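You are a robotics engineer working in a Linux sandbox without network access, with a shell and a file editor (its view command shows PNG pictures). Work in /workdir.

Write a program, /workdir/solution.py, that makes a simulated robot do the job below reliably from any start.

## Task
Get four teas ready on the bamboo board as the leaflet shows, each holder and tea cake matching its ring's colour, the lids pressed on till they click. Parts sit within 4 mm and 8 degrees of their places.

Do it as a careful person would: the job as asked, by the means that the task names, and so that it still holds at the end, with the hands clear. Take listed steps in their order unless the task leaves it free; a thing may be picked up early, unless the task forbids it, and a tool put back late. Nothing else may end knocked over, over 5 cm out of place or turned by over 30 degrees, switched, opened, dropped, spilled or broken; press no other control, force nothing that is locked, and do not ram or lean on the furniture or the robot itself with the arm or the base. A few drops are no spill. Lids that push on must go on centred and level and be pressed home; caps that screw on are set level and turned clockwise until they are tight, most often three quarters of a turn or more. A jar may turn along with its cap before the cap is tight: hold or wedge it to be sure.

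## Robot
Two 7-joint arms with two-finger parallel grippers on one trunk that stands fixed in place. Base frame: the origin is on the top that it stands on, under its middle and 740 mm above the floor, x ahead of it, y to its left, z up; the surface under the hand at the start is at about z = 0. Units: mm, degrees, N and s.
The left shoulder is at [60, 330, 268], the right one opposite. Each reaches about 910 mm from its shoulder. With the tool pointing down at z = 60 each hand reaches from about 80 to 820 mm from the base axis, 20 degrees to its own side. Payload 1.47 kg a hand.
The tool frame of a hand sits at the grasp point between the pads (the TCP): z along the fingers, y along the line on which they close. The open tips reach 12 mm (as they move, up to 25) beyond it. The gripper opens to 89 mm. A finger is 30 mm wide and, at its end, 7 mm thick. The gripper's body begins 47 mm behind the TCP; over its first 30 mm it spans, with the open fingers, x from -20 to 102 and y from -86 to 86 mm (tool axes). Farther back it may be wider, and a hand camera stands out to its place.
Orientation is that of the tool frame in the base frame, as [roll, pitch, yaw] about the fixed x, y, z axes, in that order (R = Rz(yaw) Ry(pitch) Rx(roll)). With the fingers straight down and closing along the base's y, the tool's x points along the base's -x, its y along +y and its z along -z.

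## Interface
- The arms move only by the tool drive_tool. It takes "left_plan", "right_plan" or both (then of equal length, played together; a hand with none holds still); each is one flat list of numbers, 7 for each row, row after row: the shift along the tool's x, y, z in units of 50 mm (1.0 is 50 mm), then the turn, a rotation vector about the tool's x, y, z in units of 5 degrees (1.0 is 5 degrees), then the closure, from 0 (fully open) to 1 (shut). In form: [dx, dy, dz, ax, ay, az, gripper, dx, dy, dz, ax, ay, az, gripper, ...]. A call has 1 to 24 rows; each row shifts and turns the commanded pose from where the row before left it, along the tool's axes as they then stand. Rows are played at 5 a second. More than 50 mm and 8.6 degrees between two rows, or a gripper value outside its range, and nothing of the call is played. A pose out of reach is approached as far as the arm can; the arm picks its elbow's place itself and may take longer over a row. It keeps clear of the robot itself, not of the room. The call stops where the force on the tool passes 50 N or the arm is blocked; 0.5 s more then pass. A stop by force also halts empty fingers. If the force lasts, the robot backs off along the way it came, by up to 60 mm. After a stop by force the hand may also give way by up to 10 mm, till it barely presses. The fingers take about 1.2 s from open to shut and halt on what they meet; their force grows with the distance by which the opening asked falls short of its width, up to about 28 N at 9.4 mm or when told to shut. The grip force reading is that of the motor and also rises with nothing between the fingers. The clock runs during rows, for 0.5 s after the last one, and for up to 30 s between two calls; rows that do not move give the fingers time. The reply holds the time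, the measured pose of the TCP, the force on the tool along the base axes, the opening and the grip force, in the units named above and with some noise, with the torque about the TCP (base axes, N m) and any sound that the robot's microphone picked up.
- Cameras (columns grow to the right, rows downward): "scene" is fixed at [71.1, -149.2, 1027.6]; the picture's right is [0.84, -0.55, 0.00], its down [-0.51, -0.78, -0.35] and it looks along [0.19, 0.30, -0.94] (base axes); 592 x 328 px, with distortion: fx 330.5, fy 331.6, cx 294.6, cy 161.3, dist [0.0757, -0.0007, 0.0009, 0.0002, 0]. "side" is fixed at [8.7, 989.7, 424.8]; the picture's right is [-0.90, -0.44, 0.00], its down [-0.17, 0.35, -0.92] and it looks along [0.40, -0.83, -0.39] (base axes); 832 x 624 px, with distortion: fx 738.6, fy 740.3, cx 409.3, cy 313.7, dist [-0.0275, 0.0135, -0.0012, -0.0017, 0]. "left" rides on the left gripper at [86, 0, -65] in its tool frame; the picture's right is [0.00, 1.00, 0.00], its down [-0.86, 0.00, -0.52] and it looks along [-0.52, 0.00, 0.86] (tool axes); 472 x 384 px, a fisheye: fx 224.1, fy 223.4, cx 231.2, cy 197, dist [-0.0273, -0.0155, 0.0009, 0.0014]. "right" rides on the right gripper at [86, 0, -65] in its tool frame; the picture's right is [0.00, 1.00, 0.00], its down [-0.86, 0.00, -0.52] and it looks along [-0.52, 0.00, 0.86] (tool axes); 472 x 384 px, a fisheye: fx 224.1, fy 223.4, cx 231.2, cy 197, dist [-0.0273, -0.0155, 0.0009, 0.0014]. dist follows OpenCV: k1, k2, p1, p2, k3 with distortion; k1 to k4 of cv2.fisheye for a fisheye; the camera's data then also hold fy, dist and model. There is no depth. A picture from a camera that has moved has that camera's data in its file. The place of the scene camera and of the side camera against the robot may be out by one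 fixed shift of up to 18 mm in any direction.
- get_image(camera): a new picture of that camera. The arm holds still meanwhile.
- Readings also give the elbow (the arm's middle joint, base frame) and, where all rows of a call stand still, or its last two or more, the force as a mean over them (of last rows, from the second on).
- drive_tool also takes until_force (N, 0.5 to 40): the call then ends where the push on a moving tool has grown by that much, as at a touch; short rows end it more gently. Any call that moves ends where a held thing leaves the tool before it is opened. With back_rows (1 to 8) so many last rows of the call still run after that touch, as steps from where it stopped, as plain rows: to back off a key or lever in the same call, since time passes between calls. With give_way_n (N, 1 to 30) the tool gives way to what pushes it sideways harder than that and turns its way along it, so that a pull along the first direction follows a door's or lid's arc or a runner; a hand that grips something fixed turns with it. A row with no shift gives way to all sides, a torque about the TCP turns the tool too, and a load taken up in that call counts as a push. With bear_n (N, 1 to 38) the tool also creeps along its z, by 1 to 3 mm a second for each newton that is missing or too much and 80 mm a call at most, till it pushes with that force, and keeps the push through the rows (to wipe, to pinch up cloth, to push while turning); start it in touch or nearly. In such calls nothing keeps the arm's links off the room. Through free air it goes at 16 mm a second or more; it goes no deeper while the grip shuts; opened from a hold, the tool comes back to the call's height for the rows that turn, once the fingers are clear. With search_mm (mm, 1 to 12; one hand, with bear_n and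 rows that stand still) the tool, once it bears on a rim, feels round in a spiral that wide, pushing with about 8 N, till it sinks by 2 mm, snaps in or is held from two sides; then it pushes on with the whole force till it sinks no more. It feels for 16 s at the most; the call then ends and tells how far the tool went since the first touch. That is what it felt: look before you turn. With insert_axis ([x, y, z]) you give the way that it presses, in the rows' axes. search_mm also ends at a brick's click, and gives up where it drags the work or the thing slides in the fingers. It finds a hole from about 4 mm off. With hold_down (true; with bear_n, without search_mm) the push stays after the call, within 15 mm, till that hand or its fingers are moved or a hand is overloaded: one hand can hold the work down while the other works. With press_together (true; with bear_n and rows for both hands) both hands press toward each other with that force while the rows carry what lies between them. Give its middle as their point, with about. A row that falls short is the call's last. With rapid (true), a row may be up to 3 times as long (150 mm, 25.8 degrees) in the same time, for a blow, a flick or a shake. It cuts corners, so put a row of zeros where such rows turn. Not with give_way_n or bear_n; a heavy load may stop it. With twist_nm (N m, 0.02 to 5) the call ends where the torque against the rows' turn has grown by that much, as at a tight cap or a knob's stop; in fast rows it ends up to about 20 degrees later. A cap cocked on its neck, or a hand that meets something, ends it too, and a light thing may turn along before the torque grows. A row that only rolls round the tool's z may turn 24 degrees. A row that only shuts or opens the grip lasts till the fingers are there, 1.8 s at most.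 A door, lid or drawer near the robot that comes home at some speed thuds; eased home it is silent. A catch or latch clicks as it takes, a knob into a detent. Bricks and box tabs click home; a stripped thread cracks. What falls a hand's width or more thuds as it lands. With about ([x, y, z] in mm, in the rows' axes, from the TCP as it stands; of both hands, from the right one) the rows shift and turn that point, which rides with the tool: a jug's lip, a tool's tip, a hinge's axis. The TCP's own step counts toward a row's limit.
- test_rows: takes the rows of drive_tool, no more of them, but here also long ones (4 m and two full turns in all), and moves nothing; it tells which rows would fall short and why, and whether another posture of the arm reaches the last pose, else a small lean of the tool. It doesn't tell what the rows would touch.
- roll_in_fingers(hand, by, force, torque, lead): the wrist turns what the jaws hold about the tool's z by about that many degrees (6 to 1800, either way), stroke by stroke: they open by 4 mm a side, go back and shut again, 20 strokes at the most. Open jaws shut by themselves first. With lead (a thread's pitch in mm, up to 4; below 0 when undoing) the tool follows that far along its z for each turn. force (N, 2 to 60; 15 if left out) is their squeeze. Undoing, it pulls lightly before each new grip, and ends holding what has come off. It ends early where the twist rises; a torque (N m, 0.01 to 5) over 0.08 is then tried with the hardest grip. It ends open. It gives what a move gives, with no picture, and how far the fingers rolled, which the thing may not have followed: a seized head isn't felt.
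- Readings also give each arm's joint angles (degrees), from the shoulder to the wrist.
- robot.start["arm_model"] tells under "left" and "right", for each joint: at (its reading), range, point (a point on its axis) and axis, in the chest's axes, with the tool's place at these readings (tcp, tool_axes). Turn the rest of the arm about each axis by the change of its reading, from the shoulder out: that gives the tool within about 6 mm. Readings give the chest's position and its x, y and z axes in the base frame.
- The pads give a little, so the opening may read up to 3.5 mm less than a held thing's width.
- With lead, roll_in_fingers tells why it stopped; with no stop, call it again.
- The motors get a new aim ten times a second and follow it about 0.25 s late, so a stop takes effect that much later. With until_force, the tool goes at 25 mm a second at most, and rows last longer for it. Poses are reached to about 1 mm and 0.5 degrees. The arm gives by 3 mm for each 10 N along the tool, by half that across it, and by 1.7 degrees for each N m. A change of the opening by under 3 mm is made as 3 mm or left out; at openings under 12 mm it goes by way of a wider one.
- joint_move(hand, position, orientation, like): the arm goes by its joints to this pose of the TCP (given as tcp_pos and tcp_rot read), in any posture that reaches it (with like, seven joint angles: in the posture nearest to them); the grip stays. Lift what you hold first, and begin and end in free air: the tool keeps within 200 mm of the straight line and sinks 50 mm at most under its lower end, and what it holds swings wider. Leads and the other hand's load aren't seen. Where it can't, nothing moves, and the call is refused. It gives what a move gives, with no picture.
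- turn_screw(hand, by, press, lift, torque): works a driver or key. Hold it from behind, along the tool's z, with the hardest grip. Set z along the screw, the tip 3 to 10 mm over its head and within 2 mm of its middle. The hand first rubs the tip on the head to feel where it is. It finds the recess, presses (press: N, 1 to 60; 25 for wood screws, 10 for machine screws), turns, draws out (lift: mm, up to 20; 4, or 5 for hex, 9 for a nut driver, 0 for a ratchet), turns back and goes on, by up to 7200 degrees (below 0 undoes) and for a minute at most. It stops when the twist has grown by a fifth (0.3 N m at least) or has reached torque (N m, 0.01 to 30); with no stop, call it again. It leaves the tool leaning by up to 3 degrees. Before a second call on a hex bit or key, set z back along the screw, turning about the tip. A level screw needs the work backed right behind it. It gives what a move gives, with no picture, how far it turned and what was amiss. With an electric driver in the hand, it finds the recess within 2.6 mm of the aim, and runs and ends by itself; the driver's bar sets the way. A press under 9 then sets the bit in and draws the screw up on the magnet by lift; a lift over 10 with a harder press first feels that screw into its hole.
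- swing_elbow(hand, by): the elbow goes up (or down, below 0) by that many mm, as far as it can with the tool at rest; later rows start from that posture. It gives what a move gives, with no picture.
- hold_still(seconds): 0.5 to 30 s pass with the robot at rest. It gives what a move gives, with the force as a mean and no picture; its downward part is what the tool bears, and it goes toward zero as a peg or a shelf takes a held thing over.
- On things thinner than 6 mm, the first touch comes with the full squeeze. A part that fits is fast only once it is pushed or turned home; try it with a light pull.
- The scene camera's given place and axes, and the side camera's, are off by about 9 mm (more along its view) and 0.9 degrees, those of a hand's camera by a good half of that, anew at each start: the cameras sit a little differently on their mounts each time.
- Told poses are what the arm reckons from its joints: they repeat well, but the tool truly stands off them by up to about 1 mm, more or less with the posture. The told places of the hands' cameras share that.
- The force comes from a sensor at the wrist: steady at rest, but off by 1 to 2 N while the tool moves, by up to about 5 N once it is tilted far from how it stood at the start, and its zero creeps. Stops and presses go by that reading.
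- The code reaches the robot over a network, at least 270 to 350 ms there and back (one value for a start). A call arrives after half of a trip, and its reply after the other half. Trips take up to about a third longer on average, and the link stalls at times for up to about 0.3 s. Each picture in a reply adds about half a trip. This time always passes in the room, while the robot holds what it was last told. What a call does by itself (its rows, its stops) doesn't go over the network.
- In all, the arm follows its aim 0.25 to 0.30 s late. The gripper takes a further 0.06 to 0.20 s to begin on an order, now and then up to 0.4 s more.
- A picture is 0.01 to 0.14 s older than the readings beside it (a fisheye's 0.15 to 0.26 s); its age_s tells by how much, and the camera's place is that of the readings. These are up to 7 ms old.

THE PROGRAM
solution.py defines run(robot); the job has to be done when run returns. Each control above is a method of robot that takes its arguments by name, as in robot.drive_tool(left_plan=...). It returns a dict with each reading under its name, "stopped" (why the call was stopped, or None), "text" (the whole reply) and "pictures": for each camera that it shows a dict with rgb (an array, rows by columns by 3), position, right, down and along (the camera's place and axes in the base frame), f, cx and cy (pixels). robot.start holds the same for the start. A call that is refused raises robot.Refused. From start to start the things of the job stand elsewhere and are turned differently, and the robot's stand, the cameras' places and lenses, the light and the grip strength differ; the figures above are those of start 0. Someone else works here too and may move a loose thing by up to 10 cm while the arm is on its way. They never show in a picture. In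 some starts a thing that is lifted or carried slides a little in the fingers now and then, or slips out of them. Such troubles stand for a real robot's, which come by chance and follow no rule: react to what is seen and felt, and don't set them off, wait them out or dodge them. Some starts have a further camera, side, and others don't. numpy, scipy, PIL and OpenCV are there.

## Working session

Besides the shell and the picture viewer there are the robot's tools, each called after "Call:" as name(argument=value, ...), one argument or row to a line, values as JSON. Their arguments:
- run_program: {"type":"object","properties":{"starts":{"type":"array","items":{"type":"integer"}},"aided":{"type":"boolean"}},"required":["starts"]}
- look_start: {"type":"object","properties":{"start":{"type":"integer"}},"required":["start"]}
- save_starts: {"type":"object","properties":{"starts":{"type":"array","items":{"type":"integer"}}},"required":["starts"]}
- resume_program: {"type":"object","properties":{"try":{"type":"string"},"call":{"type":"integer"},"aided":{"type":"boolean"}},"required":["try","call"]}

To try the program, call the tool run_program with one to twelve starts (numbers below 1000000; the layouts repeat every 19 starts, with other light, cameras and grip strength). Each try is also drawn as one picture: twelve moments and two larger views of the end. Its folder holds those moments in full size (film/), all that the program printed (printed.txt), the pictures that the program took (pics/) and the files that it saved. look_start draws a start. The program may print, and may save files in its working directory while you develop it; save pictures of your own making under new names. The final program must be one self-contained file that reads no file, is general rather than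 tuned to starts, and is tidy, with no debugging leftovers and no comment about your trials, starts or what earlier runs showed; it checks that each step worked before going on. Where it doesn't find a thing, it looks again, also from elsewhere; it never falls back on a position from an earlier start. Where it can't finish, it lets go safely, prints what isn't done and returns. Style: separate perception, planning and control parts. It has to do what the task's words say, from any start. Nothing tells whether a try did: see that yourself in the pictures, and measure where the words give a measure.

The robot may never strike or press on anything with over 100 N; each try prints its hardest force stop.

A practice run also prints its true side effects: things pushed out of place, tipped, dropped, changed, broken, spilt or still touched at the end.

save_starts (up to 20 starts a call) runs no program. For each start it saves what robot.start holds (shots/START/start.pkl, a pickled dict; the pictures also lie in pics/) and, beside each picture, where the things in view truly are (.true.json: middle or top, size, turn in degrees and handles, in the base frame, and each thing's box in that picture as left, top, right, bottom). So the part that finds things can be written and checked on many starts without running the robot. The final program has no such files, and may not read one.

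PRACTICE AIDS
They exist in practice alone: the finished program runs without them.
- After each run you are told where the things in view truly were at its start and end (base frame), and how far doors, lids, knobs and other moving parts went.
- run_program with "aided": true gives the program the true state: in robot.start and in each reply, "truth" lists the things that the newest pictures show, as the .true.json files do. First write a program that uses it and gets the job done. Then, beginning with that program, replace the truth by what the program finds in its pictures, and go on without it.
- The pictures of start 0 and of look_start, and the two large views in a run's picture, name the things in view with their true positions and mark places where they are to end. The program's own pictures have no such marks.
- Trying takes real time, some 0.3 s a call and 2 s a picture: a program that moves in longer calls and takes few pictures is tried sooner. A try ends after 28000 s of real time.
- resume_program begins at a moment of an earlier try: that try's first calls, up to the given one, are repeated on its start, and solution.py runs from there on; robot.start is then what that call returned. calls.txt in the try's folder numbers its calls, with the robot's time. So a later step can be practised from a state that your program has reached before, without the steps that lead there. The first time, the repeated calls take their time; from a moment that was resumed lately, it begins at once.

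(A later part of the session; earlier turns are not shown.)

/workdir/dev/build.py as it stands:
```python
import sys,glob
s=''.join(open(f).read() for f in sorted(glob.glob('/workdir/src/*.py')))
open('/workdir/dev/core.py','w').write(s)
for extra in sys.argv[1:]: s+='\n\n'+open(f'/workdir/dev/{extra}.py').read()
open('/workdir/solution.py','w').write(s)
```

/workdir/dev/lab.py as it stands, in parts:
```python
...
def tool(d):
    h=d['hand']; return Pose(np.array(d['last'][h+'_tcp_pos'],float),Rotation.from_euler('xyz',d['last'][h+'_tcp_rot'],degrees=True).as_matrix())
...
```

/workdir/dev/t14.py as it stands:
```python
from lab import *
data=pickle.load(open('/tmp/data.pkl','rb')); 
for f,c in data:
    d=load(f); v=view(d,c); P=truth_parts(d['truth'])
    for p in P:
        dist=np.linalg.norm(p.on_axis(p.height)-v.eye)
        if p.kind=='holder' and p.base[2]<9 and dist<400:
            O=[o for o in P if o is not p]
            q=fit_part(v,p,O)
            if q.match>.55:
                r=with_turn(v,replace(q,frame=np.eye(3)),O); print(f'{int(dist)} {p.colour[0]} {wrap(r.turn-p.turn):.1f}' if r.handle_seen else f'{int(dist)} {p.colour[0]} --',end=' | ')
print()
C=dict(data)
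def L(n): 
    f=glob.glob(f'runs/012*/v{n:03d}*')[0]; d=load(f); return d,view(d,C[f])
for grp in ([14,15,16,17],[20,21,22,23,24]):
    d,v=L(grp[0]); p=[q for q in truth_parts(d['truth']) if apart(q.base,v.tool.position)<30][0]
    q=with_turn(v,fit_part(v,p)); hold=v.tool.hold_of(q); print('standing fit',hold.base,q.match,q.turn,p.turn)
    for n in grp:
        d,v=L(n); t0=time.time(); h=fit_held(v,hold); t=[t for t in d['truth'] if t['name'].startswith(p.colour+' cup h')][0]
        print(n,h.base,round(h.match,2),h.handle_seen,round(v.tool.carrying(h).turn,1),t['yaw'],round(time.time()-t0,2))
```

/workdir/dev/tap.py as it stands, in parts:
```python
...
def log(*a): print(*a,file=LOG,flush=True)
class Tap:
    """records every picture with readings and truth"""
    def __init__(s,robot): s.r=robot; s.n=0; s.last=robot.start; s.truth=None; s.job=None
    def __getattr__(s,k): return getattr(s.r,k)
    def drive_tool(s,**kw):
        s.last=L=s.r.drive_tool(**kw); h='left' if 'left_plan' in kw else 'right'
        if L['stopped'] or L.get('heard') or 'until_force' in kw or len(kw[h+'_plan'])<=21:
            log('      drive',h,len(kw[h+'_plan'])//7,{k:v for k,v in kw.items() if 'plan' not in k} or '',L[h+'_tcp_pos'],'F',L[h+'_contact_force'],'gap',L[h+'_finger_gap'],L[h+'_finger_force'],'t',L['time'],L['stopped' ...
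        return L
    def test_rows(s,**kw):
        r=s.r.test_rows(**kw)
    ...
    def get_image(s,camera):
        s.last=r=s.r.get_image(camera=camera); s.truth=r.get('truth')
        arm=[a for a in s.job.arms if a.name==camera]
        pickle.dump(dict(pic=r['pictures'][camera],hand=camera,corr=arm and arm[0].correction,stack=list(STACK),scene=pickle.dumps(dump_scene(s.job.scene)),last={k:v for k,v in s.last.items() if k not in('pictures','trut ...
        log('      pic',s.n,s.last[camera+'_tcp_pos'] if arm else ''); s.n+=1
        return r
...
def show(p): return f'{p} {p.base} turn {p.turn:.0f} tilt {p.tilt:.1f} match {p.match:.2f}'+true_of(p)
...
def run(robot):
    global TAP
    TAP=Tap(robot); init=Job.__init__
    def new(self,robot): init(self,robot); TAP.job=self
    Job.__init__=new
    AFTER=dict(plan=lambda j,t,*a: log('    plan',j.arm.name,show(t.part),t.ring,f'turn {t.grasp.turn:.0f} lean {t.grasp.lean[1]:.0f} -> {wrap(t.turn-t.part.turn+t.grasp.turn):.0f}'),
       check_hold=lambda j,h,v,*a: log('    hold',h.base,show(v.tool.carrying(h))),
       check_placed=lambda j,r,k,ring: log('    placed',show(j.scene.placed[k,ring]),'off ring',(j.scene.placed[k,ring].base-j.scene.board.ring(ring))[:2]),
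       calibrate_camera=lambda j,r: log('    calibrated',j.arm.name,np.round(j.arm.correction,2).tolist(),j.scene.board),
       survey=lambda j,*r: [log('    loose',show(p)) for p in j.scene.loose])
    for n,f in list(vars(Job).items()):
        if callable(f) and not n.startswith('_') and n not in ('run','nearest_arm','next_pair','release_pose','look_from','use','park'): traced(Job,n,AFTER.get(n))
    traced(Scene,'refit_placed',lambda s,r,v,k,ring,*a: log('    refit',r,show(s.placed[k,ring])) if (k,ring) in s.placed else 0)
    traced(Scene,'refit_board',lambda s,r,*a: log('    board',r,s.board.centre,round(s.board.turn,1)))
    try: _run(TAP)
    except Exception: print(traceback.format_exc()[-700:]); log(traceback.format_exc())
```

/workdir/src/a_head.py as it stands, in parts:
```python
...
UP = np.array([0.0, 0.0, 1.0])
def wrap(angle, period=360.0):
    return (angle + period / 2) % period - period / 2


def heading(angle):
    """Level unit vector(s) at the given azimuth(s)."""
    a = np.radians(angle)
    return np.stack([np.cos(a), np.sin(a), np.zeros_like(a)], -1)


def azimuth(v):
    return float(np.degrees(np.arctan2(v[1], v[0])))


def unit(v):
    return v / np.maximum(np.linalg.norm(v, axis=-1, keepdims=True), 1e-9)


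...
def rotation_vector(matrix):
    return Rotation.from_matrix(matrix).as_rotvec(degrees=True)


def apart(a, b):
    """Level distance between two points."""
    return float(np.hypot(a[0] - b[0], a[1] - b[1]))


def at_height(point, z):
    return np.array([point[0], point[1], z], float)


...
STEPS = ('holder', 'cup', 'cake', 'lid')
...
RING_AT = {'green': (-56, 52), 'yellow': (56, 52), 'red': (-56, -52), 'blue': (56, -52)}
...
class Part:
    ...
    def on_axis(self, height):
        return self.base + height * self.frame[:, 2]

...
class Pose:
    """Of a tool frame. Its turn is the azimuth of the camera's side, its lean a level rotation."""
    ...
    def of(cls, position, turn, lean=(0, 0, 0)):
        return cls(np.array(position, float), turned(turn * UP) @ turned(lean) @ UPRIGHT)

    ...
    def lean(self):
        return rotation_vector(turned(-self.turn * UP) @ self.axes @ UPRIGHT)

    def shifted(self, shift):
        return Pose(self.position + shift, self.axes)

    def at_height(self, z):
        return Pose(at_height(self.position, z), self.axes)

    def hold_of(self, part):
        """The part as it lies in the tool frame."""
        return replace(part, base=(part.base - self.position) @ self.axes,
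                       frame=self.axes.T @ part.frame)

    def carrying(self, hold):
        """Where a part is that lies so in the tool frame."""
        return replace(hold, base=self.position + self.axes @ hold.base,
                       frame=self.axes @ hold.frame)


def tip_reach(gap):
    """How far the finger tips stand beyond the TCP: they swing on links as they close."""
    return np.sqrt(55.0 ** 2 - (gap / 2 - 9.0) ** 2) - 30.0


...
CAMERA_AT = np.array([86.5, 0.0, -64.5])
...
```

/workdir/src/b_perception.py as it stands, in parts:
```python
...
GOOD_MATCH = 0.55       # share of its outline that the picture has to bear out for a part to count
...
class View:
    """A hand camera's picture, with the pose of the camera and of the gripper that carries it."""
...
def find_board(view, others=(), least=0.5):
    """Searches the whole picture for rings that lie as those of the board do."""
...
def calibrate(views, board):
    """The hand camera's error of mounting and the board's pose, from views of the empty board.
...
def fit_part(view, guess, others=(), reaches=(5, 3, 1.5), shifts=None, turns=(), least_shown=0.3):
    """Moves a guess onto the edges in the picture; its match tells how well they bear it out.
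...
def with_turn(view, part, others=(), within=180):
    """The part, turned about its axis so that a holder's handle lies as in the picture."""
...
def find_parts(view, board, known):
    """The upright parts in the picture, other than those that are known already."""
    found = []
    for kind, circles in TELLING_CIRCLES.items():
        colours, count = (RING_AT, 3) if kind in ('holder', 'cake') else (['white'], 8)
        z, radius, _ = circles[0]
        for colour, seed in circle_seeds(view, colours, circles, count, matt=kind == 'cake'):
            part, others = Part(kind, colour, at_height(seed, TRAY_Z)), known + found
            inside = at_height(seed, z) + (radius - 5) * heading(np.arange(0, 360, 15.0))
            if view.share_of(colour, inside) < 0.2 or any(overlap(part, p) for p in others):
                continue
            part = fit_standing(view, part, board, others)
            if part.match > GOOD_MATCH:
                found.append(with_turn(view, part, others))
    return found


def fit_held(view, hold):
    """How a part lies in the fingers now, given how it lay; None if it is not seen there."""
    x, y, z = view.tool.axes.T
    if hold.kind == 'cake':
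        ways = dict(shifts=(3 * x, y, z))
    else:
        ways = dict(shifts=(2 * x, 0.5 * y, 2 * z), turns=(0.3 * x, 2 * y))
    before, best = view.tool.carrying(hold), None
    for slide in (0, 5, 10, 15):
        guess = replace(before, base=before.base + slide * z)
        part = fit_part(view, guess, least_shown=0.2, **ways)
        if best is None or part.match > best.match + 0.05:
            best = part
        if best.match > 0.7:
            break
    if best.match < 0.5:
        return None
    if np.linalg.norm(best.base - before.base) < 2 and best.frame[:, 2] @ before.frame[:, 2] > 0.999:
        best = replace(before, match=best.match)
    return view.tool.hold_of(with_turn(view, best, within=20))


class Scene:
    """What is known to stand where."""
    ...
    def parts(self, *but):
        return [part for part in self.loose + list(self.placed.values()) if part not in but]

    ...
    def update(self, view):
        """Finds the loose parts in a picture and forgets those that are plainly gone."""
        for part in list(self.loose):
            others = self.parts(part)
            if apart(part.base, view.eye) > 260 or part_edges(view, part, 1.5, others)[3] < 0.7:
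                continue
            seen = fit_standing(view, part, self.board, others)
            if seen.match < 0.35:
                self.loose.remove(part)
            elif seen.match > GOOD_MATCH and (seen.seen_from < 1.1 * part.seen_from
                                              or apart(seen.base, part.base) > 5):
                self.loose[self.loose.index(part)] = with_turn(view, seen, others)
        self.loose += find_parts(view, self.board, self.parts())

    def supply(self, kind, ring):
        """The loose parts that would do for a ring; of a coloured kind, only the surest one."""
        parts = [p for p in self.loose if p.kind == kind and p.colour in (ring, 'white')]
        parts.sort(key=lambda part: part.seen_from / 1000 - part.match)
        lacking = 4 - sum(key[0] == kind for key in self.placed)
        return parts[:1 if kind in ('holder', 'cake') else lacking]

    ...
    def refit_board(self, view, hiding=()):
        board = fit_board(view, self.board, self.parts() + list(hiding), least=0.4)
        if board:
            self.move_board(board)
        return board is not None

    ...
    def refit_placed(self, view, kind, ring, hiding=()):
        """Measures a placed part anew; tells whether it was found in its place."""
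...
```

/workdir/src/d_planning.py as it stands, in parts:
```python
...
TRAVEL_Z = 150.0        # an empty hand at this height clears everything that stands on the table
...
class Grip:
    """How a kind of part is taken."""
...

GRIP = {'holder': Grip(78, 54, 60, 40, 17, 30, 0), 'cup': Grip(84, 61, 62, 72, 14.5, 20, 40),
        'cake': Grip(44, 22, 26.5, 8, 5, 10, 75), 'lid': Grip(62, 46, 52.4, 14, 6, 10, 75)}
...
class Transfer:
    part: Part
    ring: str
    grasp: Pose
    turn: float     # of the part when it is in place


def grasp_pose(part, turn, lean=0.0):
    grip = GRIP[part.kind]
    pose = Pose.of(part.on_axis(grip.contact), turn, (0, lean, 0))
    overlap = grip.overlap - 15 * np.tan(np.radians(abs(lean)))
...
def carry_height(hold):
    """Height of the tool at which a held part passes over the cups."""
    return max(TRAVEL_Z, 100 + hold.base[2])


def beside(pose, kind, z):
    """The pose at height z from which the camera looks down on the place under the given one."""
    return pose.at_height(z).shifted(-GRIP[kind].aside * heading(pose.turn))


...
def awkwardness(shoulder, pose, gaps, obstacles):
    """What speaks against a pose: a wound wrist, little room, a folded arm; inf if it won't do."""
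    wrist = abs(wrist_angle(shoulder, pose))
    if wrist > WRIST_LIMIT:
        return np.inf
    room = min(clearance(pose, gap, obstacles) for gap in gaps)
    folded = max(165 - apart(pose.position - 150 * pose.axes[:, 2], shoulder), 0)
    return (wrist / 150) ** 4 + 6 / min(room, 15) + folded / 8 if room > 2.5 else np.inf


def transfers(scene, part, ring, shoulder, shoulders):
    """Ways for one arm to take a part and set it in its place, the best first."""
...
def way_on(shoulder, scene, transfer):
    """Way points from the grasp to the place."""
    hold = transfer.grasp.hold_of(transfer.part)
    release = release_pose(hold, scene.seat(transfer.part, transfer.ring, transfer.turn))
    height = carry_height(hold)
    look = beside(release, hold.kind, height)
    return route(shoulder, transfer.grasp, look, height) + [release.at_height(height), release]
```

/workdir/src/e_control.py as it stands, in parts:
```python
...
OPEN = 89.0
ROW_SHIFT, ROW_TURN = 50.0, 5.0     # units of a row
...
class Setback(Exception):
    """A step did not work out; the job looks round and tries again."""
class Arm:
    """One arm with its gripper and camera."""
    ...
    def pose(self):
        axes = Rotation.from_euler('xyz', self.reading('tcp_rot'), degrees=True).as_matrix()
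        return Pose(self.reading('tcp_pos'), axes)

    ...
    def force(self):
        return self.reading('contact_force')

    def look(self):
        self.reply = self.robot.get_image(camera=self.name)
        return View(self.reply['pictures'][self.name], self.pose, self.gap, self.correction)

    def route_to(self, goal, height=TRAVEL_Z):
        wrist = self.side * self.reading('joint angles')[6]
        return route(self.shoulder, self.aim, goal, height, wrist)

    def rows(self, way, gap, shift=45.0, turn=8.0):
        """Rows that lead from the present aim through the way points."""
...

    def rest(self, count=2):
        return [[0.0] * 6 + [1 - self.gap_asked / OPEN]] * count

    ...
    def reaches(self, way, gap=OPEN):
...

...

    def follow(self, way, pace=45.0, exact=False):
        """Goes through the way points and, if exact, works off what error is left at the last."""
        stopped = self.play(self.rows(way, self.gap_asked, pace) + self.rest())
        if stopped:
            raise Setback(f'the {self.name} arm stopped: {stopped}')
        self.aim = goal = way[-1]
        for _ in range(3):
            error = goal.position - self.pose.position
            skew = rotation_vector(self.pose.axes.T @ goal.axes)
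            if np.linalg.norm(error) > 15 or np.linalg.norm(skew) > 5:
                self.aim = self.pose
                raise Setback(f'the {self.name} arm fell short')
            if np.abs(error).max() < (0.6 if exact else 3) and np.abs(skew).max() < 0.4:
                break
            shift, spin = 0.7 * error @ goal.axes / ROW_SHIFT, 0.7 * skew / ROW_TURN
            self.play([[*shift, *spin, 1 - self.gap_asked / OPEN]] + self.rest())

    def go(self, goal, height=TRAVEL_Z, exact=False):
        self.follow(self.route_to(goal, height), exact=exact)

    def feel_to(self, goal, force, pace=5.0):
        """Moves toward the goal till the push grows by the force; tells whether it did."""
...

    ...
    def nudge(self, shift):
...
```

```bash
cd /workdir && python3 - <<'E'
s=open('src/b_perception.py').read()
s=s.replace('''    if np.linalg.norm(best.base - before.base) < 2 and best.frame[:, 2] @ before.frame[:, 2] > 0.999:
        best = replace(before, match=best.match)
''','''    ends = [np.array([part.base, part.on_axis(part.height)]) - view.eye for part in (before, best)]
    if np.linalg.norm(np.cross(unit(ends[0]), ends[1]), axis=1).max() < 1.3:
        best = replace(before, match=best.match)    # no slide shows across the line of sight
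''')
s=s.replace("ways = dict(shifts=(2 * x, 0.5 * y, 2 * z), turns=(0.3 * x, 2 * y))","ways = dict(shifts=(0.5 * x, 0.5 * y, 2 * z), turns=(0.3 * x, 2 * y))")
s=s.replace('''            elif seen.match > GOOD_MATCH and (seen.seen_from < 1.1 * part.seen_from
                                              or apart(seen.base, part.base) > 5):''','''            elif seen.match > GOOD_MATCH and (seen.seen_from < 1.1 * part.seen_from
                                              or apart(seen.base, part.base) > 3):''')
s=s.replace("""            if part.match > GOOD_MATCH:
                found.append""","""            if part.match > (0.8 if kind == 'lid' else GOOD_MATCH):
                found.append""")
open('src/b_perception.py','w').write(s)

s=open('src/d_planning.py').read()
s=s.replace("'cup': Grip(84, 61, 62, 72, 14.5, 20, 40)","'cup': Grip(84, 61, 62, 72, 21, 20, 40)")
s=s.replace("folded = max(165 -","folded = max(182 -")
open('src/d_planning.py','w').write(s)

s=open('src/e_control.py').read()
a=s.index("    def follow"); b=s.index("    def go(")
s=s[:a]+'''    def follow(self, way, pace=45.0, within=3.0):
        """Goes through the way points and works off the error that is left at the last."""
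        stopped = self.play(self.rows(way, self.gap_asked, pace) + self.rest())
        if stopped:
            raise Setback(f'the {self.name} arm stopped: {stopped}')
        self.aim = goal = way[-1]
        for _ in range(3):
            error = goal.position - self.pose.position
            skew = rotation_vector(self.pose.axes.T @ goal.axes)
            if np.linalg.norm(error) > 15 or np.linalg.norm(skew) > 5:
                self.aim = self.pose
                raise Setback(f'the {self.name} arm fell short')
            if np.linalg.norm(error * (1, 1, 0.5)) < within and np.abs(skew).max() < within / 2:
                break
            shift, spin = 0.7 * error @ goal.axes / ROW_SHIFT, 0.7 * skew / ROW_TURN
            self.play([[*shift, *spin, 1 - self.gap_asked / OPEN]] + self.rest())

'''+s[b:]
s=s.replace('''    def go(self, goal, height=TRAVEL_Z, exact=False):
        self.follow(self.route_to(goal, height), exact=exact)''','''    def go(self, goal, height=TRAVEL_Z, within=3.0):
        self.follow(self.route_to(goal, height), within=within)''')
open('src/e_control.py','w').write(s)
E
cat > src/f_job.py <<'E'


# =================================================================================================
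# The job
# =================================================================================================

ENTRY = {'holder': 18.0, 'cup': 46.0, 'cake': 43.0, 'lid': 12.0}    # pause so far above the seat
MOST_SETBACKS = 6


class Job:
    def __init__(self, robot):
        self.arms = [Arm(robot, 'right'), Arm(robot, 'left')]
        self.arm = None         # the one at work; the other is parked
        self.scene = Scene()
        self.transfer = None    # the plan for the part in the hand
        self.hold = None        # that part, in the tool frame

    # ---- getting to know the table ----------------------------------------------------------

    def park(self, arm):
        arm.go(Pose.of((330, 560 * arm.side, 260), 90 * arm.side))

    def use(self, arm):
        if arm is not self.arm:
            for other in self.arms:
                if other is not arm:
                    self.park(other)
            self.arm = arm

    def look_from(self, pose):
        self.arm.go(pose)
        return self.arm.look()

    def locate_board(self):
        for y in (20, 160, -120):
            view = self.look_from(Pose.of((300, y, 260), 90 * self.arm.side))
            board = find_board(view, least=0.3)
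            if board:
                return board
        raise Setback('the board is not to be seen')

    def calibrate_camera(self):
        """Finds how the camera sits on the hand, from views of the board all round."""
        arm, board = self.arm, self.scene.board or self.locate_board()
        views = []
        for wrist, across, z in ((-110, -45, 130), (0, 0, 200), (0, 50, 130), (110, 45, 130)):
            turn = azimuth(board.centre - arm.shoulder) - wrist * arm.side
            place = at_height(board.centre + across * heading(turn + 90), z)
            views.append(self.look_from(Pose.of(place, turn)))
        correction, board = calibrate(views, board)
        if correction is None:
            raise Setback('the views of the board disagree')
        arm.correction, self.scene.board = correction, board

    def survey(self):
        """Looks over the working arm's half of the table."""
        side, middle = self.arm.side, self.scene.board.centre[1]
        for place, turn in (((320, middle + 330 * side, 260), 90 * side),
                            ((230, middle + 170 * side, 220), 0)):
            self.scene.update(self.look_from(Pose.of(place, turn)))

    # ---- taking a part ----------------------------------------------------------------------

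    def nearest_arm(self, part):
        return min(self.arms, key=lambda arm: apart(arm.shoulder, part.base))

    def next_pair(self, kind):
        """The loose part of that kind and the ring that are handiest now."""
        scene = self.scene
        pairs = [(part, ring) for ring in RING_AT if (kind, ring) not in scene.placed
                 for part in scene.supply(kind, ring)]
        if not pairs:
            raise Setback(f'a {kind} is not to be seen')
        return min(pairs, key=lambda pair: apart(pair[0].base, scene.board.ring(pair[1]))
                   + 1000 * (self.nearest_arm(pair[0]) is not self.arm))

    def plan(self, part, ring):
        shoulders = [arm.shoulder for arm in self.arms]
        for arm in sorted(self.arms, key=lambda arm: apart(arm.shoulder, part.base)):
            self.use(arm)
            refused = []
            for transfer in transfers(self.scene, part, ring, arm.shoulder, shoulders):
                if any(transfer.resembles(other) for other in refused):
                    continue
                way = arm.route_to(transfer.grasp) + way_on(arm.shoulder, self.scene, transfer)
                if arm.reaches(way, GRIP[part.kind].wide):
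                    return transfer
                refused.append(transfer)
        raise Setback(f'no hand can take the {part}')

    def approach(self, kind):
        """Brings a hand over a part that it has just seen there, and gives the plan for it."""
        looked_at = None
        for _ in range(5):
            transfer = self.plan(*self.next_pair(kind))
            self.arm.gap_asked = GRIP[kind].wide
            self.arm.go(transfer.grasp.at_height(TRAVEL_Z))
            if looked_at is not None and apart(looked_at, transfer.part.base) < 20:
                return transfer
            looked_at = transfer.part.base
            self.scene.update(self.arm.look())
        raise Setback(f'the {kind} does not stay where it was seen')

    def take(self, transfer):
        """Takes the part and lifts it."""
        arm, scene, part = self.arm, self.scene, transfer.part
        grip = GRIP[part.kind]
        if arm.feel_to(transfer.grasp, force=5):
            raise Setback(f'something is in the way to the {part}')
        arm.follow([transfer.grasp], within=1.2)
        view = arm.look()
        seen = fit_part(view, part, scene.parts(part), least_shown=0.2)
        if seen.match < 0.4 or apart(seen.base, part.base) > 6:
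            raise Setback(f'the {part} is not between the fingers')
        self.transfer, self.hold = transfer, arm.pose.hold_of(with_turn(view, seen, within=20))
        self.hold.base[1] = 0
        scene.loose.remove(part)
        arm.grip(grip.shut)
        arm.follow([transfer.grasp.shifted(15 * UP)], pace=8)
        arm.follow([transfer.grasp.at_height(carry_height(self.hold))], pace=25)
        self.check_hold(arm.look())

    def check_hold(self, view):
        seen = fit_held(view, self.hold)
        if seen is None:
            raise Setback(f'the {self.hold} is not in the hand')
        self.hold = seen

    # ---- putting it in place ----------------------------------------------------------------

    def seat(self):
        return self.scene.seat(self.hold, self.transfer.ring, self.transfer.turn)

    def release_pose(self):
        return release_pose(self.hold, self.seat())

    def carry(self):
        """Carries the part to just above its seat, measuring both on the way."""
        arm, scene, kind = self.arm, self.scene, self.hold.kind
        height = carry_height(self.hold)
        arm.go(beside(self.release_pose(), kind, height), height)
        view = arm.look()
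        self.check_hold(view)
        hiding = [view.tool.carrying(self.hold)]
        found = scene.refit_board(view, hiding)
        if kind != 'holder':
            below = 'holder' if kind == 'cup' else 'cup'
            found = scene.refit_placed(view, below, self.transfer.ring, hiding)
        if not found:
            raise Setback(f'the place for the {self.hold} is not where it was')
        arm.follow([self.release_pose().at_height(height)])
        for _ in range(3):
            above = self.release_pose().shifted(ENTRY[kind] * UP)
            if arm.feel_to(above, force=5):
                raise Setback(f'something is in the way of the {self.hold}')
            arm.follow([above], within=0.9)
            if kind == 'lid':
                break
            self.check_hold(arm.look())
            if apart(self.release_pose().position, above.position) < 0.8:
                break

    def set_down(self):
        arm, kind = self.arm, self.hold.kind
        goal = self.release_pose()
        if arm.feel_to(goal.shifted(4 * UP), force=4, pace=3):
            raise Setback(f'the {self.hold} does not go in')
        if kind == 'cake':
            arm.feel_to(goal, force=3, pace=1.5)
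            arm.grip(29)
            arm.grip(14)
        else:
            arm.feel_to(goal.shifted(-UP), force=3, pace=1.2)
            if kind == 'lid':
                self.press_home()
            arm.grip(GRIP[kind].wide)
        self.scene.placed[kind, self.transfer.ring], self.hold = self.seat(), None
        arm.follow([goal.shifted(25 * UP)], pace=8)

    def press_home(self):
        """Presses down in steps, keeping the hand from wandering, till the lid clicks."""
        arm = self.arm
        arm.heard, start, idle = '', arm.pose, arm.force[2]
        for _ in range(16):
            drift = at_height(start.position - arm.pose.position, 0)
            arm.nudge(0.8 * drift - 2 * UP)
            if 'snap' in arm.heard or arm.force[2] - idle > 32:
                break
        arm.follow([start.at_height(arm.pose.position[2] + 0.5)])
        if 'snap' not in arm.heard:
            raise Setback('the lid does not click')

    def check_placed(self, kind, ring):
        arm, scene = self.arm, self.scene
        over = Pose.of(at_height(scene.board.ring(ring), TRAVEL_Z), arm.aim.turn)
        view = self.look_from(beside(over, kind, TRAVEL_Z))
        scene.refit_board(view)
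        if kind == 'cake':
            scene.refit_placed(view, 'cup', ring)
        if not scene.refit_placed(view, kind, ring):
            raise Setback(f'the {kind} at the {ring} ring is not in place')

    def centre_cake(self, ring):
        """Slides a cake that came to rest off the middle there, under the shut finger tips."""
        arm, scene = self.arm, self.scene
        for _ in range(4):
            cake, cup = scene.placed['cake', ring], scene.placed['cup', ring]
            middle = scene.board.ring(ring)
            if apart(cake.base, middle) < 2 and apart(cake.base, cup.base) < 2:
                return
            touch = Pose.of(cake.on_axis(cake.height + tip_reach(0)), arm.aim.turn)
            arm.grip(0)
            arm.go(touch.at_height(125), 125, within=1.2)
            arm.feel_to(touch.shifted(5 * UP), force=4)
            arm.feel_to(touch.shifted(-4 * UP), force=3, pace=1.2)
            shift = at_height(middle - cake.base, 0)
            play = 1.4 * unit(at_height(cup.base - cake.base, 0))
            arm.follow([arm.aim.shifted(shift + play), arm.aim.shifted(shift)], pace=1.5)
            arm.follow([arm.aim.shifted(8 * UP), touch.at_height(125)], pace=8)
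            self.check_placed('cake', ring)

    # ---- the whole --------------------------------------------------------------------------

    def recover(self):
        """Lifts the hand clear, sees whether it still holds anything, and looks round."""
        arm = self.arm
        arm.aim = arm.pose
        arm.follow([arm.aim.at_height(max(arm.aim.position[2], 170))], pace=15)
        if self.hold is not None:
            self.hold = fit_held(arm.look(), self.hold)
        if self.hold is None:
            arm.grip(OPEN)
            for arm in self.arms:
                self.use(arm)
                self.survey()

    def missing(self):
        return [(kind, ring) for kind in STEPS for ring in RING_AT
                if (kind, ring) not in self.scene.placed]

    def place_next(self):
        if self.hold is None:
            self.take(self.approach(self.missing()[0][0]))
        kind, ring = self.hold.kind, self.transfer.ring
        self.carry()
        self.set_down()
        self.check_placed(kind, ring)
        if kind == 'cake':
            self.centre_cake(ring)

    def run(self):
        for arm in self.arms:
            self.use(arm)
            self.calibrate_camera()
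            self.survey()
        setbacks = 0
        while self.missing():
            try:
                self.place_next()
            except Setback as setback:
                print(f'Setback: {setback}.')
                setbacks += 1
                if setbacks > MOST_SETBACKS:
                    break
                self.recover()
        self.park(self.arm)


def run(robot):
    Job(robot).run()
E
python3 - <<'E'
s=open('/workdir/src/d_planning.py').read()
s=s.replace('''    turn: float     # of the part when it is in place
''','''    turn: float     # of the part when it is in place

    def resembles(self, other):
        return (abs(self.grasp.lean[1] - other.grasp.lean[1]) < 5
                and abs(wrap(self.grasp.turn - other.grasp.turn)) < 25)
''')
open('/workdir/src/d_planning.py','w').write(s)
s=open('/workdir/dev/tap.py').read()
s=s.replace("check_hold=lambda j,h,v,*a: log('    hold',h.base,show(v.tool.carrying(h))),","check_hold=lambda j,r,v: log('    hold',j.hold.base,show(v.tool.carrying(j.hold))),")
s=s.replace("'release_pose','look_from'","'release_pose','seat','missing','place_next','look_from'")
s=s.replace("pickle.dump(dict(pic=r['pictures'][camera],hand=camera,","pickle.dump(dict(pic=r['pictures'][camera],hand=camera,hold=s.job.hold and vars(s.job.hold),")
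s=s.replace("""or len(kw[h+'_plan'])<=21:""","""or len(kw[h+'_plan'])<=21 or s.job.hold is not None:""")
s=s.replace("""L['stopped'] or '',L.get""","""(L['stopped'] or '')[:110],L.get""")
s=s.replace("""        return L
""","""        if L.get('truth'): s.watch(L['truth'])
        return L
    def watch(s,truth):
        now=[(t['name'],np.array(t['centre'],float),t['tilt']) for t in truth]
        for n,c,tl in now:
            old=[np.linalg.norm(c-o) for m,o in s.seen if m==n]
            if not old or min(old)>3:
                s.seen.append((n,c))
                if old and not (s.job.hold is not None and s.job.hold.kind in n): log('      MOVED',n,c,'tilt',tl,'by',round(min(old)))
""")
s=s.replace("s.job=None","s.job=None; s.seen=[]")
s=s.replace("s.truth=r.get('truth')","s.truth=r.get('truth'); s.watch(s.truth or [])")
open('/workdir/dev/tap.py','w').write(s)
E
python3 dev/build.py tap; python3 dev/t14.py | tail -11
```

```text
standing fit [ 2.36 -0.8  44.1 ] 0.7647058823529411 136.33859782170757 136.0
14 [ 2.36 -0.8  44.1 ] 0.77 True 136.3 136.0 0.05
15 [ 2.36 -0.8  44.1 ] 0.66 True 136.2 136.0 0.16
16 [ 2.36 -0.8  44.1 ] 0.74 True -88.0 -88.0 0.05
17 [ 2.36 -0.8  44.1 ] 0.7 True -87.1 -87.0 0.16
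standing fit [ 7.5  -0.95 45.99] 0.77 96.39847816201872 97.0
20 [ 7.5  -0.95 45.99] 0.78 True 96.4 97.0 0.05
21 [ 7.5  -0.95 45.99] 0.61 True 95.7 97.0 0.16
22 [ 7.5  -0.95 45.99] 0.85 True -92.2 -91.0 0.05
23 [ 7.5  -0.95 45.99] 0.69 True -91.3 -90.0 0.16
24 [ 7.5  -0.95 45.99] 0.68 True -91.7 -90.0 0.16
```

Call:
run_program(
  starts=[0,2,5,9,12,16],
  aided=true,
)

```text
start 0: the program ran to its end; ended at 13 s after 4 calls; force stops 0; side effects: none; picture: runs/013_start0/film.png
truly, at the start (base frame, mm): bamboo cup board middle [259.0, 141.0, 9.0], turned -89.0 degrees; blue cup holder middle [143.0, 529.0, 21.0], turned 36.0 degrees; white guest cup middle [452.0, 515.0, 41.0], turned -130.0 degrees; blue tea cake middle [380.0, -160.0, 14.0], turned 0.0 degrees; green cup holder middle [187.0, 348.0, 25.0], turned -149.0 degrees; white guest cup middle [452.0, 365.0, 41.0], turned -50.0 degrees; green tea cake middle [300.0, -160.0, 14.0], turned 0.0 degrees; yellow cup holder middle [231.0, -80.0, 25.0], turned 75.0 degrees; white guest cup middle [452.0, -85.0, 41.0], turned -130.0 degrees; yellow tea cake middle [300.0, 440.0, 14.0], turned 0.0 degrees; red cup holder middle [231.0, -240.0, 25.0], turned -75.0 degrees; white guest cup middle [452.0, -235.0, 41.0], turned -50.0 degrees; red tea cake middle [380.0, 440.0, 14.0], turned 0.0 degrees; white cup lid middle [340.0, 528.0, 13.0], turned 0.0 degrees; white cup lid middle [340.0, 352.0, 13.0], turned 0.0 degrees; white cup lid middle [340.0, -72.0, 13.0], turned 0.0 degrees
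truly, at the end (base frame, mm): bamboo cup board middle [259.0, 141.0, 9.0], turned -89.0 degrees; blue cup holder middle [143.0, 529.0, 21.0], turned 36.0 degrees; white guest cup middle [452.0, 515.0, 41.0], turned -130.0 degrees; blue tea cake middle [380.0, -160.0, 14.0], turned 0.0 degrees; green cup holder middle [187.0, 348.0, 25.0], turned -149.0 degrees; white guest cup middle [452.0, 365.0, 41.0], turned -50.0 degrees; green tea cake middle [300.0, -160.0, 14.0], turned 0.0 degrees; yellow cup holder middle [231.0, -80.0, 25.0], turned 75.0 degrees; white guest cup middle [452.0, -85.0, 41.0], turned -130.0 degrees; yellow tea cake middle [300.0, 440.0, 14.0], turned 0.0 degrees; red cup holder middle [231.0, -240.0, 25.0], turned -75.0 degrees; white guest cup middle [452.0, -235.0, 41.0], turned -50.0 degrees; red tea cake middle [380.0, 440.0, 14.0], turned 0.0 degrees; white cup lid middle [340.0, 528.0, 13.0], turned 0.0 degrees; white cup lid middle [340.0, 352.0, 13.0], turned 0.0 degrees; white cup lid middle [340.0, -72.0, 13.0], turned 0.0 degrees
                       ~~~~~~~~~~~~~~~~~^^
  File "solution.py", line 1332, in g
    try: r=f(self,*a,**k)
           ~^^^^^^^^^^^^^
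  File "solution.py", line 1045, in locate_board
    view = self.look_from(Pose.of((300, y, 260), 90 * self.arm.side))
  File "solution.py", line 1041, in look_from
    return self.arm.look()
           ~~~~~~~~~~~~~^^
  File "solution.py", line 932, in look
    self.reply = self.robot.get_image(camera=self.name)
                 ~~~~~~~~~~~~~~~~~~~~^^^^^^^^^^^^^^^^^^
  File "solution.py", line 1311, in get_image
    log('      pic',s.n,s.last[camera+'_tcp_pos'] if arm else ''); s.n+=1
                        ~~~~~~^^^^^^^^^^^^^^^^^^^
KeyError: 'right_tcp_pos'

start 2: the program ran to its end; ended at 19 s after 5 calls; force stops 0; side effects: none; picture: runs/013_start2/film.png
truly, at the start (base frame, mm): bamboo cup board middle [295.0, 40.0, 9.0], turned -90.0 degrees; blue cup holder middle [107.0, 144.0, 21.0], turned 136.0 degrees; white guest cup middle [452.0, 415.0, 41.0], turned -130.0 degrees; blue tea cake middle [380.0, -260.0, 14.0], turned 0.0 degrees; green cup holder middle [224.0, 365.0, 25.0], turned 97.0 degrees; white guest cup middle [452.0, 265.0, 41.0], turned -50.0 degrees; green tea cake middle [300.0, -260.0, 14.0], turned 0.0 degrees; yellow cup holder middle [231.0, -180.0, 25.0], turned 75.0 degrees; white guest cup middle [452.0, -185.0, 41.0], turned -130.0 degrees; yellow tea cake middle [300.0, 340.0, 14.0], turned 0.0 degrees; red cup holder middle [231.0, -340.0, 25.0], turned -75.0 degrees; white guest cup middle [452.0, -335.0, 41.0], turned -50.0 degrees; red tea cake middle [380.0, 340.0, 14.0], turned 0.0 degrees; white cup lid middle [340.0, 428.0, 13.0], turned 0.0 degrees; white cup lid middle [340.0, 252.0, 13.0], turned 0.0 degrees; white cup lid middle [340.0, -172.0, 13.0], turned 0.0 degrees
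truly, at the end (base frame, mm): bamboo cup board middle [295.0, 40.0, 9.0], turned -90.0 degrees; blue cup holder middle [107.0, 144.0, 21.0], turned 136.0 degrees; white guest cup middle [452.0, 415.0, 41.0], turned -130.0 degrees; blue tea cake middle [380.0, -260.0, 14.0], turned 0.0 degrees; green cup holder middle [224.0, 365.0, 25.0], turned 97.0 degrees; white guest cup middle [452.0, 265.0, 41.0], turned -50.0 degrees; green tea cake middle [300.0, -260.0, 14.0], turned 0.0 degrees; yellow cup holder middle [231.0, -180.0, 25.0], turned 75.0 degrees; white guest cup middle [452.0, -185.0, 41.0], turned -130.0 degrees; yellow tea cake middle [300.0, 340.0, 14.0], turned 0.0 degrees; red cup holder middle [231.0, -340.0, 25.0], turned -75.0 degrees; white guest cup middle [452.0, -335.0, 41.0], turned -50.0 degrees; red tea cake middle [380.0, 340.0, 14.0], turned 0.0 degrees; white cup lid middle [340.0, 428.0, 13.0], turned 0.0 degrees; white cup lid middle [340.0, 252.0, 13.0], turned 0.0 degrees; white cup lid middle [340.0, -172.0, 13.0], turned 0.0 degrees
                       ~~~~~~~~~~~~~~~~~^^
  File "solution.py", line 1332, in g
    try: r=f(self,*a,**k)
           ~^^^^^^^^^^^^^
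  File "solution.py", line 1045, in locate_board
    view = self.look_from(Pose.of((300, y, 260), 90 * self.arm.side))
  File "solution.py", line 1041, in look_from
    return self.arm.look()
           ~~~~~~~~~~~~~^^
  File "solution.py", line 932, in look
    self.reply = self.robot.get_image(camera=self.name)
                 ~~~~~~~~~~~~~~~~~~~~^^^^^^^^^^^^^^^^^^
  File "solution.py", line 1311, in get_image
    log('      pic',s.n,s.last[camera+'_tcp_pos'] if arm else ''); s.n+=1
                        ~~~~~~^^^^^^^^^^^^^^^^^^^
KeyError: 'right_tcp_pos'

start 5: the program ran to its end; ended at 19 s after 5 calls; force stops 0; side effects: none; picture: runs/013_start5/film.png
truly, at the start (base frame, mm): bamboo cup board middle [292.0, 39.0, 9.0], turned -87.0 degrees; blue cup holder middle [231.0, 420.0, 25.0], turned 75.0 degrees; white guest cup middle [452.0, 415.0, 41.0], turned -130.0 degrees; blue tea cake middle [380.0, -260.0, 14.0], turned 0.0 degrees; green cup holder middle [36.0, 177.0, 21.0], turned -118.0 degrees; white guest cup middle [452.0, 265.0, 41.0], turned -50.0 degrees; green tea cake middle [300.0, -260.0, 14.0], turned 0.0 degrees; yellow cup holder middle [231.0, -180.0, 25.0], turned 75.0 degrees; white guest cup middle [452.0, -185.0, 41.0], turned -130.0 degrees; yellow tea cake middle [300.0, 340.0, 14.0], turned 0.0 degrees; red cup holder middle [231.0, -340.0, 25.0], turned -75.0 degrees; white guest cup middle [452.0, -335.0, 41.0], turned -50.0 degrees; red tea cake middle [380.0, 340.0, 14.0], turned 0.0 degrees; white cup lid middle [340.0, 428.0, 13.0], turned 0.0 degrees; white cup lid middle [340.0, 252.0, 13.0], turned 0.0 degrees; white cup lid middle [340.0, -172.0, 13.0], turned 0.0 degrees
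truly, at the end (base frame, mm): bamboo cup board middle [292.0, 39.0, 9.0], turned -87.0 degrees; blue cup holder middle [231.0, 420.0, 25.0], turned 75.0 degrees; white guest cup middle [452.0, 415.0, 41.0], turned -130.0 degrees; blue tea cake middle [380.0, -260.0, 14.0], turned 0.0 degrees; green cup holder middle [36.0, 177.0, 21.0], turned -118.0 degrees; white guest cup middle [452.0, 265.0, 41.0], turned -50.0 degrees; green tea cake middle [300.0, -260.0, 14.0], turned 0.0 degrees; yellow cup holder middle [231.0, -180.0, 25.0], turned 75.0 degrees; white guest cup middle [452.0, -185.0, 41.0], turned -130.0 degrees; yellow tea cake middle [300.0, 340.0, 14.0], turned 0.0 degrees; red cup holder middle [231.0, -340.0, 25.0], turned -75.0 degrees; white guest cup middle [452.0, -335.0, 41.0], turned -50.0 degrees; red tea cake middle [380.0, 340.0, 14.0], turned 0.0 degrees; white cup lid middle [340.0, 428.0, 13.0], turned 0.0 degrees; white cup lid middle [340.0, 252.0, 13.0], turned 0.0 degrees; white cup lid middle [340.0, -172.0, 13.0], turned 0.0 degrees
                       ~~~~~~~~~~~~~~~~~^^
  File "solution.py", line 1332, in g
    try: r=f(self,*a,**k)
           ~^^^^^^^^^^^^^
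  File "solution.py", line 1045, in locate_board
    view = self.look_from(Pose.of((300, y, 260), 90 * self.arm.side))
  File "solution.py", line 1041, in look_from
    return self.arm.look()
           ~~~~~~~~~~~~~^^
  File "solution.py", line 932, in look
    self.reply = self.robot.get_image(camera=self.name)
                 ~~~~~~~~~~~~~~~~~~~~^^^^^^^^^^^^^^^^^^
  File "solution.py", line 1311, in get_image
    log('      pic',s.n,s.last[camera+'_tcp_pos'] if arm else ''); s.n+=1
                        ~~~~~~^^^^^^^^^^^^^^^^^^^
KeyError: 'right_tcp_pos'

start 9: the program ran to its end; ended at 19 s after 5 calls; force stops 0; side effects: none; picture: runs/013_start9/film.png
truly, at the start (base frame, mm): bamboo cup board middle [284.0, 36.0, 9.0], turned -90.0 degrees; blue cup holder middle [173.0, 367.0, 25.0], turned 120.0 degrees; white guest cup middle [428.0, 419.0, 41.0], turned -129.0 degrees; blue tea cake middle [373.0, -258.0, 14.0], turned 1.0 degrees; green cup holder middle [172.0, 240.0, 25.0], turned -114.0 degrees; white guest cup middle [432.0, 269.0, 41.0], turned -49.0 degrees; green tea cake middle [293.0, -260.0, 14.0], turned 1.0 degrees; yellow cup holder middle [222.0, -182.0, 25.0], turned 76.0 degrees; white guest cup middle [443.0, -181.0, 41.0], turned -129.0 degrees; yellow tea cake middle [278.0, 340.0, 14.0], turned 1.0 degrees; red cup holder middle [226.0, -341.0, 25.0], turned -74.0 degrees; white guest cup middle [447.0, -331.0, 41.0], turned -49.0 degrees; red tea cake middle [358.0, 342.0, 14.0], turned 1.0 degrees; white cup lid middle [316.0, 429.0, 13.0], turned 1.0 degrees; white cup lid middle [320.0, 253.0, 13.0], turned 1.0 degrees; white cup lid middle [331.0, -171.0, 13.0], turned 1.0 degrees
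truly, at the end (base frame, mm): bamboo cup board middle [284.0, 36.0, 9.0], turned -90.0 degrees; blue cup holder middle [173.0, 367.0, 25.0], turned 120.0 degrees; white guest cup middle [428.0, 419.0, 41.0], turned -129.0 degrees; blue tea cake middle [373.0, -258.0, 14.0], turned 1.0 degrees; green cup holder middle [172.0, 240.0, 25.0], turned -114.0 degrees; white guest cup middle [432.0, 269.0, 41.0], turned -49.0 degrees; green tea cake middle [293.0, -260.0, 14.0], turned 1.0 degrees; yellow cup holder middle [222.0, -182.0, 25.0], turned 76.0 degrees; white guest cup middle [443.0, -181.0, 41.0], turned -129.0 degrees; yellow tea cake middle [278.0, 340.0, 14.0], turned 1.0 degrees; red cup holder middle [226.0, -341.0, 25.0], turned -74.0 degrees; white guest cup middle [447.0, -331.0, 41.0], turned -49.0 degrees; red tea cake middle [358.0, 342.0, 14.0], turned 1.0 degrees; white cup lid middle [316.0, 429.0, 13.0], turned 1.0 degrees; white cup lid middle [320.0, 253.0, 13.0], turned 1.0 degrees; white cup lid middle [331.0, -171.0, 13.0], turned 1.0 degrees
                       ~~~~~~~~~~~~~~~~~^^
  File "solution.py", line 1332, in g
    try: r=f(self,*a,**k)
           ~^^^^^^^^^^^^^
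  File "solution.py", line 1045, in locate_board
    view = self.look_from(Pose.of((300, y, 260), 90 * self.arm.side))
  File "solution.py", line 1041, in look_from
    return self.arm.look()
           ~~~~~~~~~~~~~^^
  File "solution.py", line 932, in look
    self.reply = self.robot.get_image(camera=self.name)
                 ~~~~~~~~~~~~~~~~~~~~^^^^^^^^^^^^^^^^^^
  File "solution.py", line 1311, in get_image
    log('      pic',s.n,s.last[camera+'_tcp_pos'] if arm else ''); s.n+=1
                        ~~~~~~^^^^^^^^^^^^^^^^^^^
KeyError: 'right_tcp_pos'

start 12: the program ran to its end; ended at 19 s after 5 calls; force stops 0; side effects: none; picture: runs/013_start12/film.png
truly, at the start (base frame, mm): bamboo cup board middle [295.0, 40.0, 9.0], turned -90.0 degrees; blue cup holder middle [198.0, 380.0, 25.0], turned 78.0 degrees; white guest cup middle [443.0, 425.0, 41.0], turned -129.0 degrees; blue tea cake middle [378.0, -251.0, 14.0], turned 1.0 degrees; green cup holder middle [77.0, 131.0, 21.0], turned -83.0 degrees; white guest cup middle [445.0, 275.0, 41.0], turned -49.0 degrees; green tea cake middle [298.0, -252.0, 14.0], turned 1.0 degrees; yellow cup holder middle [229.0, -173.0, 25.0], turned 76.0 degrees; white guest cup middle [450.0, -175.0, 41.0], turned -129.0 degrees; yellow tea cake middle [292.0, 348.0, 14.0], turned 1.0 degrees; red cup holder middle [230.0, -332.0, 25.0], turned -74.0 degrees; white guest cup middle [451.0, -325.0, 41.0], turned -49.0 degrees; red tea cake middle [372.0, 349.0, 14.0], turned 1.0 degrees; white cup lid middle [331.0, 437.0, 13.0], turned 1.0 degrees; white cup lid middle [333.0, 261.0, 13.0], turned 1.0 degrees; white cup lid middle [338.0, -163.0, 13.0], turned 1.0 degrees
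truly, at the end (base frame, mm): bamboo cup board middle [295.0, 40.0, 9.0], turned -90.0 degrees; blue cup holder middle [198.0, 380.0, 25.0], turned 78.0 degrees; white guest cup middle [443.0, 425.0, 41.0], turned -129.0 degrees; blue tea cake middle [378.0, -251.0, 14.0], turned 1.0 degrees; green cup holder middle [77.0, 131.0, 21.0], turned -83.0 degrees; white guest cup middle [445.0, 275.0, 41.0], turned -49.0 degrees; green tea cake middle [298.0, -252.0, 14.0], turned 1.0 degrees; yellow cup holder middle [229.0, -173.0, 25.0], turned 76.0 degrees; white guest cup middle [450.0, -175.0, 41.0], turned -129.0 degrees; yellow tea cake middle [292.0, 348.0, 14.0], turned 1.0 degrees; red cup holder middle [230.0, -332.0, 25.0], turned -74.0 degrees; white guest cup middle [451.0, -325.0, 41.0], turned -49.0 degrees; red tea cake middle [372.0, 349.0, 14.0], turned 1.0 degrees; white cup lid middle [331.0, 437.0, 13.0], turned 1.0 degrees; white cup lid middle [333.0, 261.0, 13.0], turned 1.0 degrees; white cup lid middle [338.0, -163.0, 13.0], turned 1.0 degrees
                       ~~~~~~~~~~~~~~~~~^^
  File "solution.py", line 1332, in g
    try: r=f(self,*a,**k)
           ~^^^^^^^^^^^^^
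  File "solution.py", line 1045, in locate_board
    view = self.look_from(Pose.of((300, y, 260), 90 * self.arm.side))
  File "solution.py", line 1041, in look_from
    return self.arm.look()
           ~~~~~~~~~~~~~^^
  File "solution.py", line 932, in look
    self.reply = self.robot.get_image(camera=self.name)
                 ~~~~~~~~~~~~~~~~~~~~^^^^^^^^^^^^^^^^^^
  File "solution.py", line 1311, in get_image
    log('      pic',s.n,s.last[camera+'_tcp_pos'] if arm else ''); s.n+=1
                        ~~~~~~^^^^^^^^^^^^^^^^^^^
KeyError: 'right_tcp_pos'

start 16: the program ran to its end; ended at 19 s after 5 calls; force stops 0; side effects: none; picture: runs/013_start16/film.png
truly, at the start (base frame, mm): bamboo cup board middle [265.0, 35.0, 9.0], turned -89.0 degrees; blue cup holder middle [203.0, 364.0, 25.0], turned 10.0 degrees; white guest cup middle [435.0, 413.0, 41.0], turned -129.0 degrees; blue tea cake middle [375.0, -263.0, 14.0], turned 1.0 degrees; green cup holder middle [195.0, 246.0, 25.0], turned 148.0 degrees; white guest cup middle [438.0, 263.0, 41.0], turned -49.0 degrees; green tea cake middle [295.0, -264.0, 14.0], turned 1.0 degrees; yellow cup holder middle [225.0, -186.0, 25.0], turned 76.0 degrees; white guest cup middle [446.0, -187.0, 41.0], turned -129.0 degrees; yellow tea cake middle [285.0, 336.0, 14.0], turned 1.0 degrees; red cup holder middle [227.0, -345.0, 25.0], turned -74.0 degrees; white guest cup middle [448.0, -337.0, 41.0], turned -49.0 degrees; red tea cake middle [365.0, 337.0, 14.0], turned 1.0 degrees; white cup lid middle [323.0, 424.0, 13.0], turned 1.0 degrees; white cup lid middle [326.0, 248.0, 13.0], turned 1.0 degrees; white cup lid middle [333.0, -176.0, 13.0], turned 1.0 degrees
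truly, at the end (base frame, mm): bamboo cup board middle [265.0, 35.0, 9.0], turned -89.0 degrees; blue cup holder middle [203.0, 364.0, 25.0], turned 10.0 degrees; white guest cup middle [435.0, 413.0, 41.0], turned -129.0 degrees; blue tea cake middle [375.0, -263.0, 14.0], turned 1.0 degrees; green cup holder middle [195.0, 246.0, 25.0], turned 148.0 degrees; white guest cup middle [438.0, 263.0, 41.0], turned -49.0 degrees; green tea cake middle [295.0, -264.0, 14.0], turned 1.0 degrees; yellow cup holder middle [225.0, -186.0, 25.0], turned 76.0 degrees; white guest cup middle [446.0, -187.0, 41.0], turned -129.0 degrees; yellow tea cake middle [285.0, 336.0, 14.0], turned 1.0 degrees; red cup holder middle [227.0, -345.0, 25.0], turned -74.0 degrees; white guest cup middle [448.0, -337.0, 41.0], turned -49.0 degrees; red tea cake middle [365.0, 337.0, 14.0], turned 1.0 degrees; white cup lid middle [323.0, 424.0, 13.0], turned 1.0 degrees; white cup lid middle [326.0, 248.0, 13.0], turned 1.0 degrees; white cup lid middle [333.0, -176.0, 13.0], turned 1.0 degrees
                       ~~~~~~~~~~~~~~~~~^^
  File "solution.py", line 1332, in g
    try: r=f(self,*a,**k)
           ~^^^^^^^^^^^^^
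  File "solution.py", line 1045, in locate_board
    view = self.look_from(Pose.of((300, y, 260), 90 * self.arm.side))
  File "solution.py", line 1041, in look_from
    return self.arm.look()
           ~~~~~~~~~~~~~^^
  File "solution.py", line 932, in look
    self.reply = self.robot.get_image(camera=self.name)
                 ~~~~~~~~~~~~~~~~~~~~^^^^^^^^^^^^^^^^^^
  File "solution.py", line 1311, in get_image
    log('      pic',s.n,s.last[camera+'_tcp_pos'] if arm else ''); s.n+=1
                        ~~~~~~^^^^^^^^^^^^^^^^^^^
KeyError: 'right_tcp_pos'
```

```bash
cd /workdir && python3 - <<'E'
s=open('src/e_control.py').read()
s=s.replace("""        self.reply = self.robot.get_image(camera=self.name)
        return View(self.reply['pictures'][self.name], self.pose, self.gap, self.correction)""","""        picture = self.robot.get_image(camera=self.name)['pictures'][self.name]
        return View(picture, self.pose, self.gap, self.correction)""")
s=s.replace("def rest(self, count=2):","def rest(self, count=3):")
open('src/e_control.py','w').write(s)
s=open('dev/tap.py').read()
s=s.replace("s.last=r=s.r.get_image","r=s.r.get_image")
s=s.replace("log('      pic',s.n,s.last[camera+'_tcp_pos'] if arm else '')","log('      pic',s.n,*([s.last[camera+'_tcp_pos'],r['pictures'][camera]['position']-arm[0].pose.position-arm[0].pose.axes@CAMERA_AT] if arm else []))")
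s=s.replace("<=21 or","<=28 or").replace("[-700:]","[-300:]")
open('dev/tap.py','w').write(s)
E
python3 dev/build.py tap
```

```text
(no output)
```

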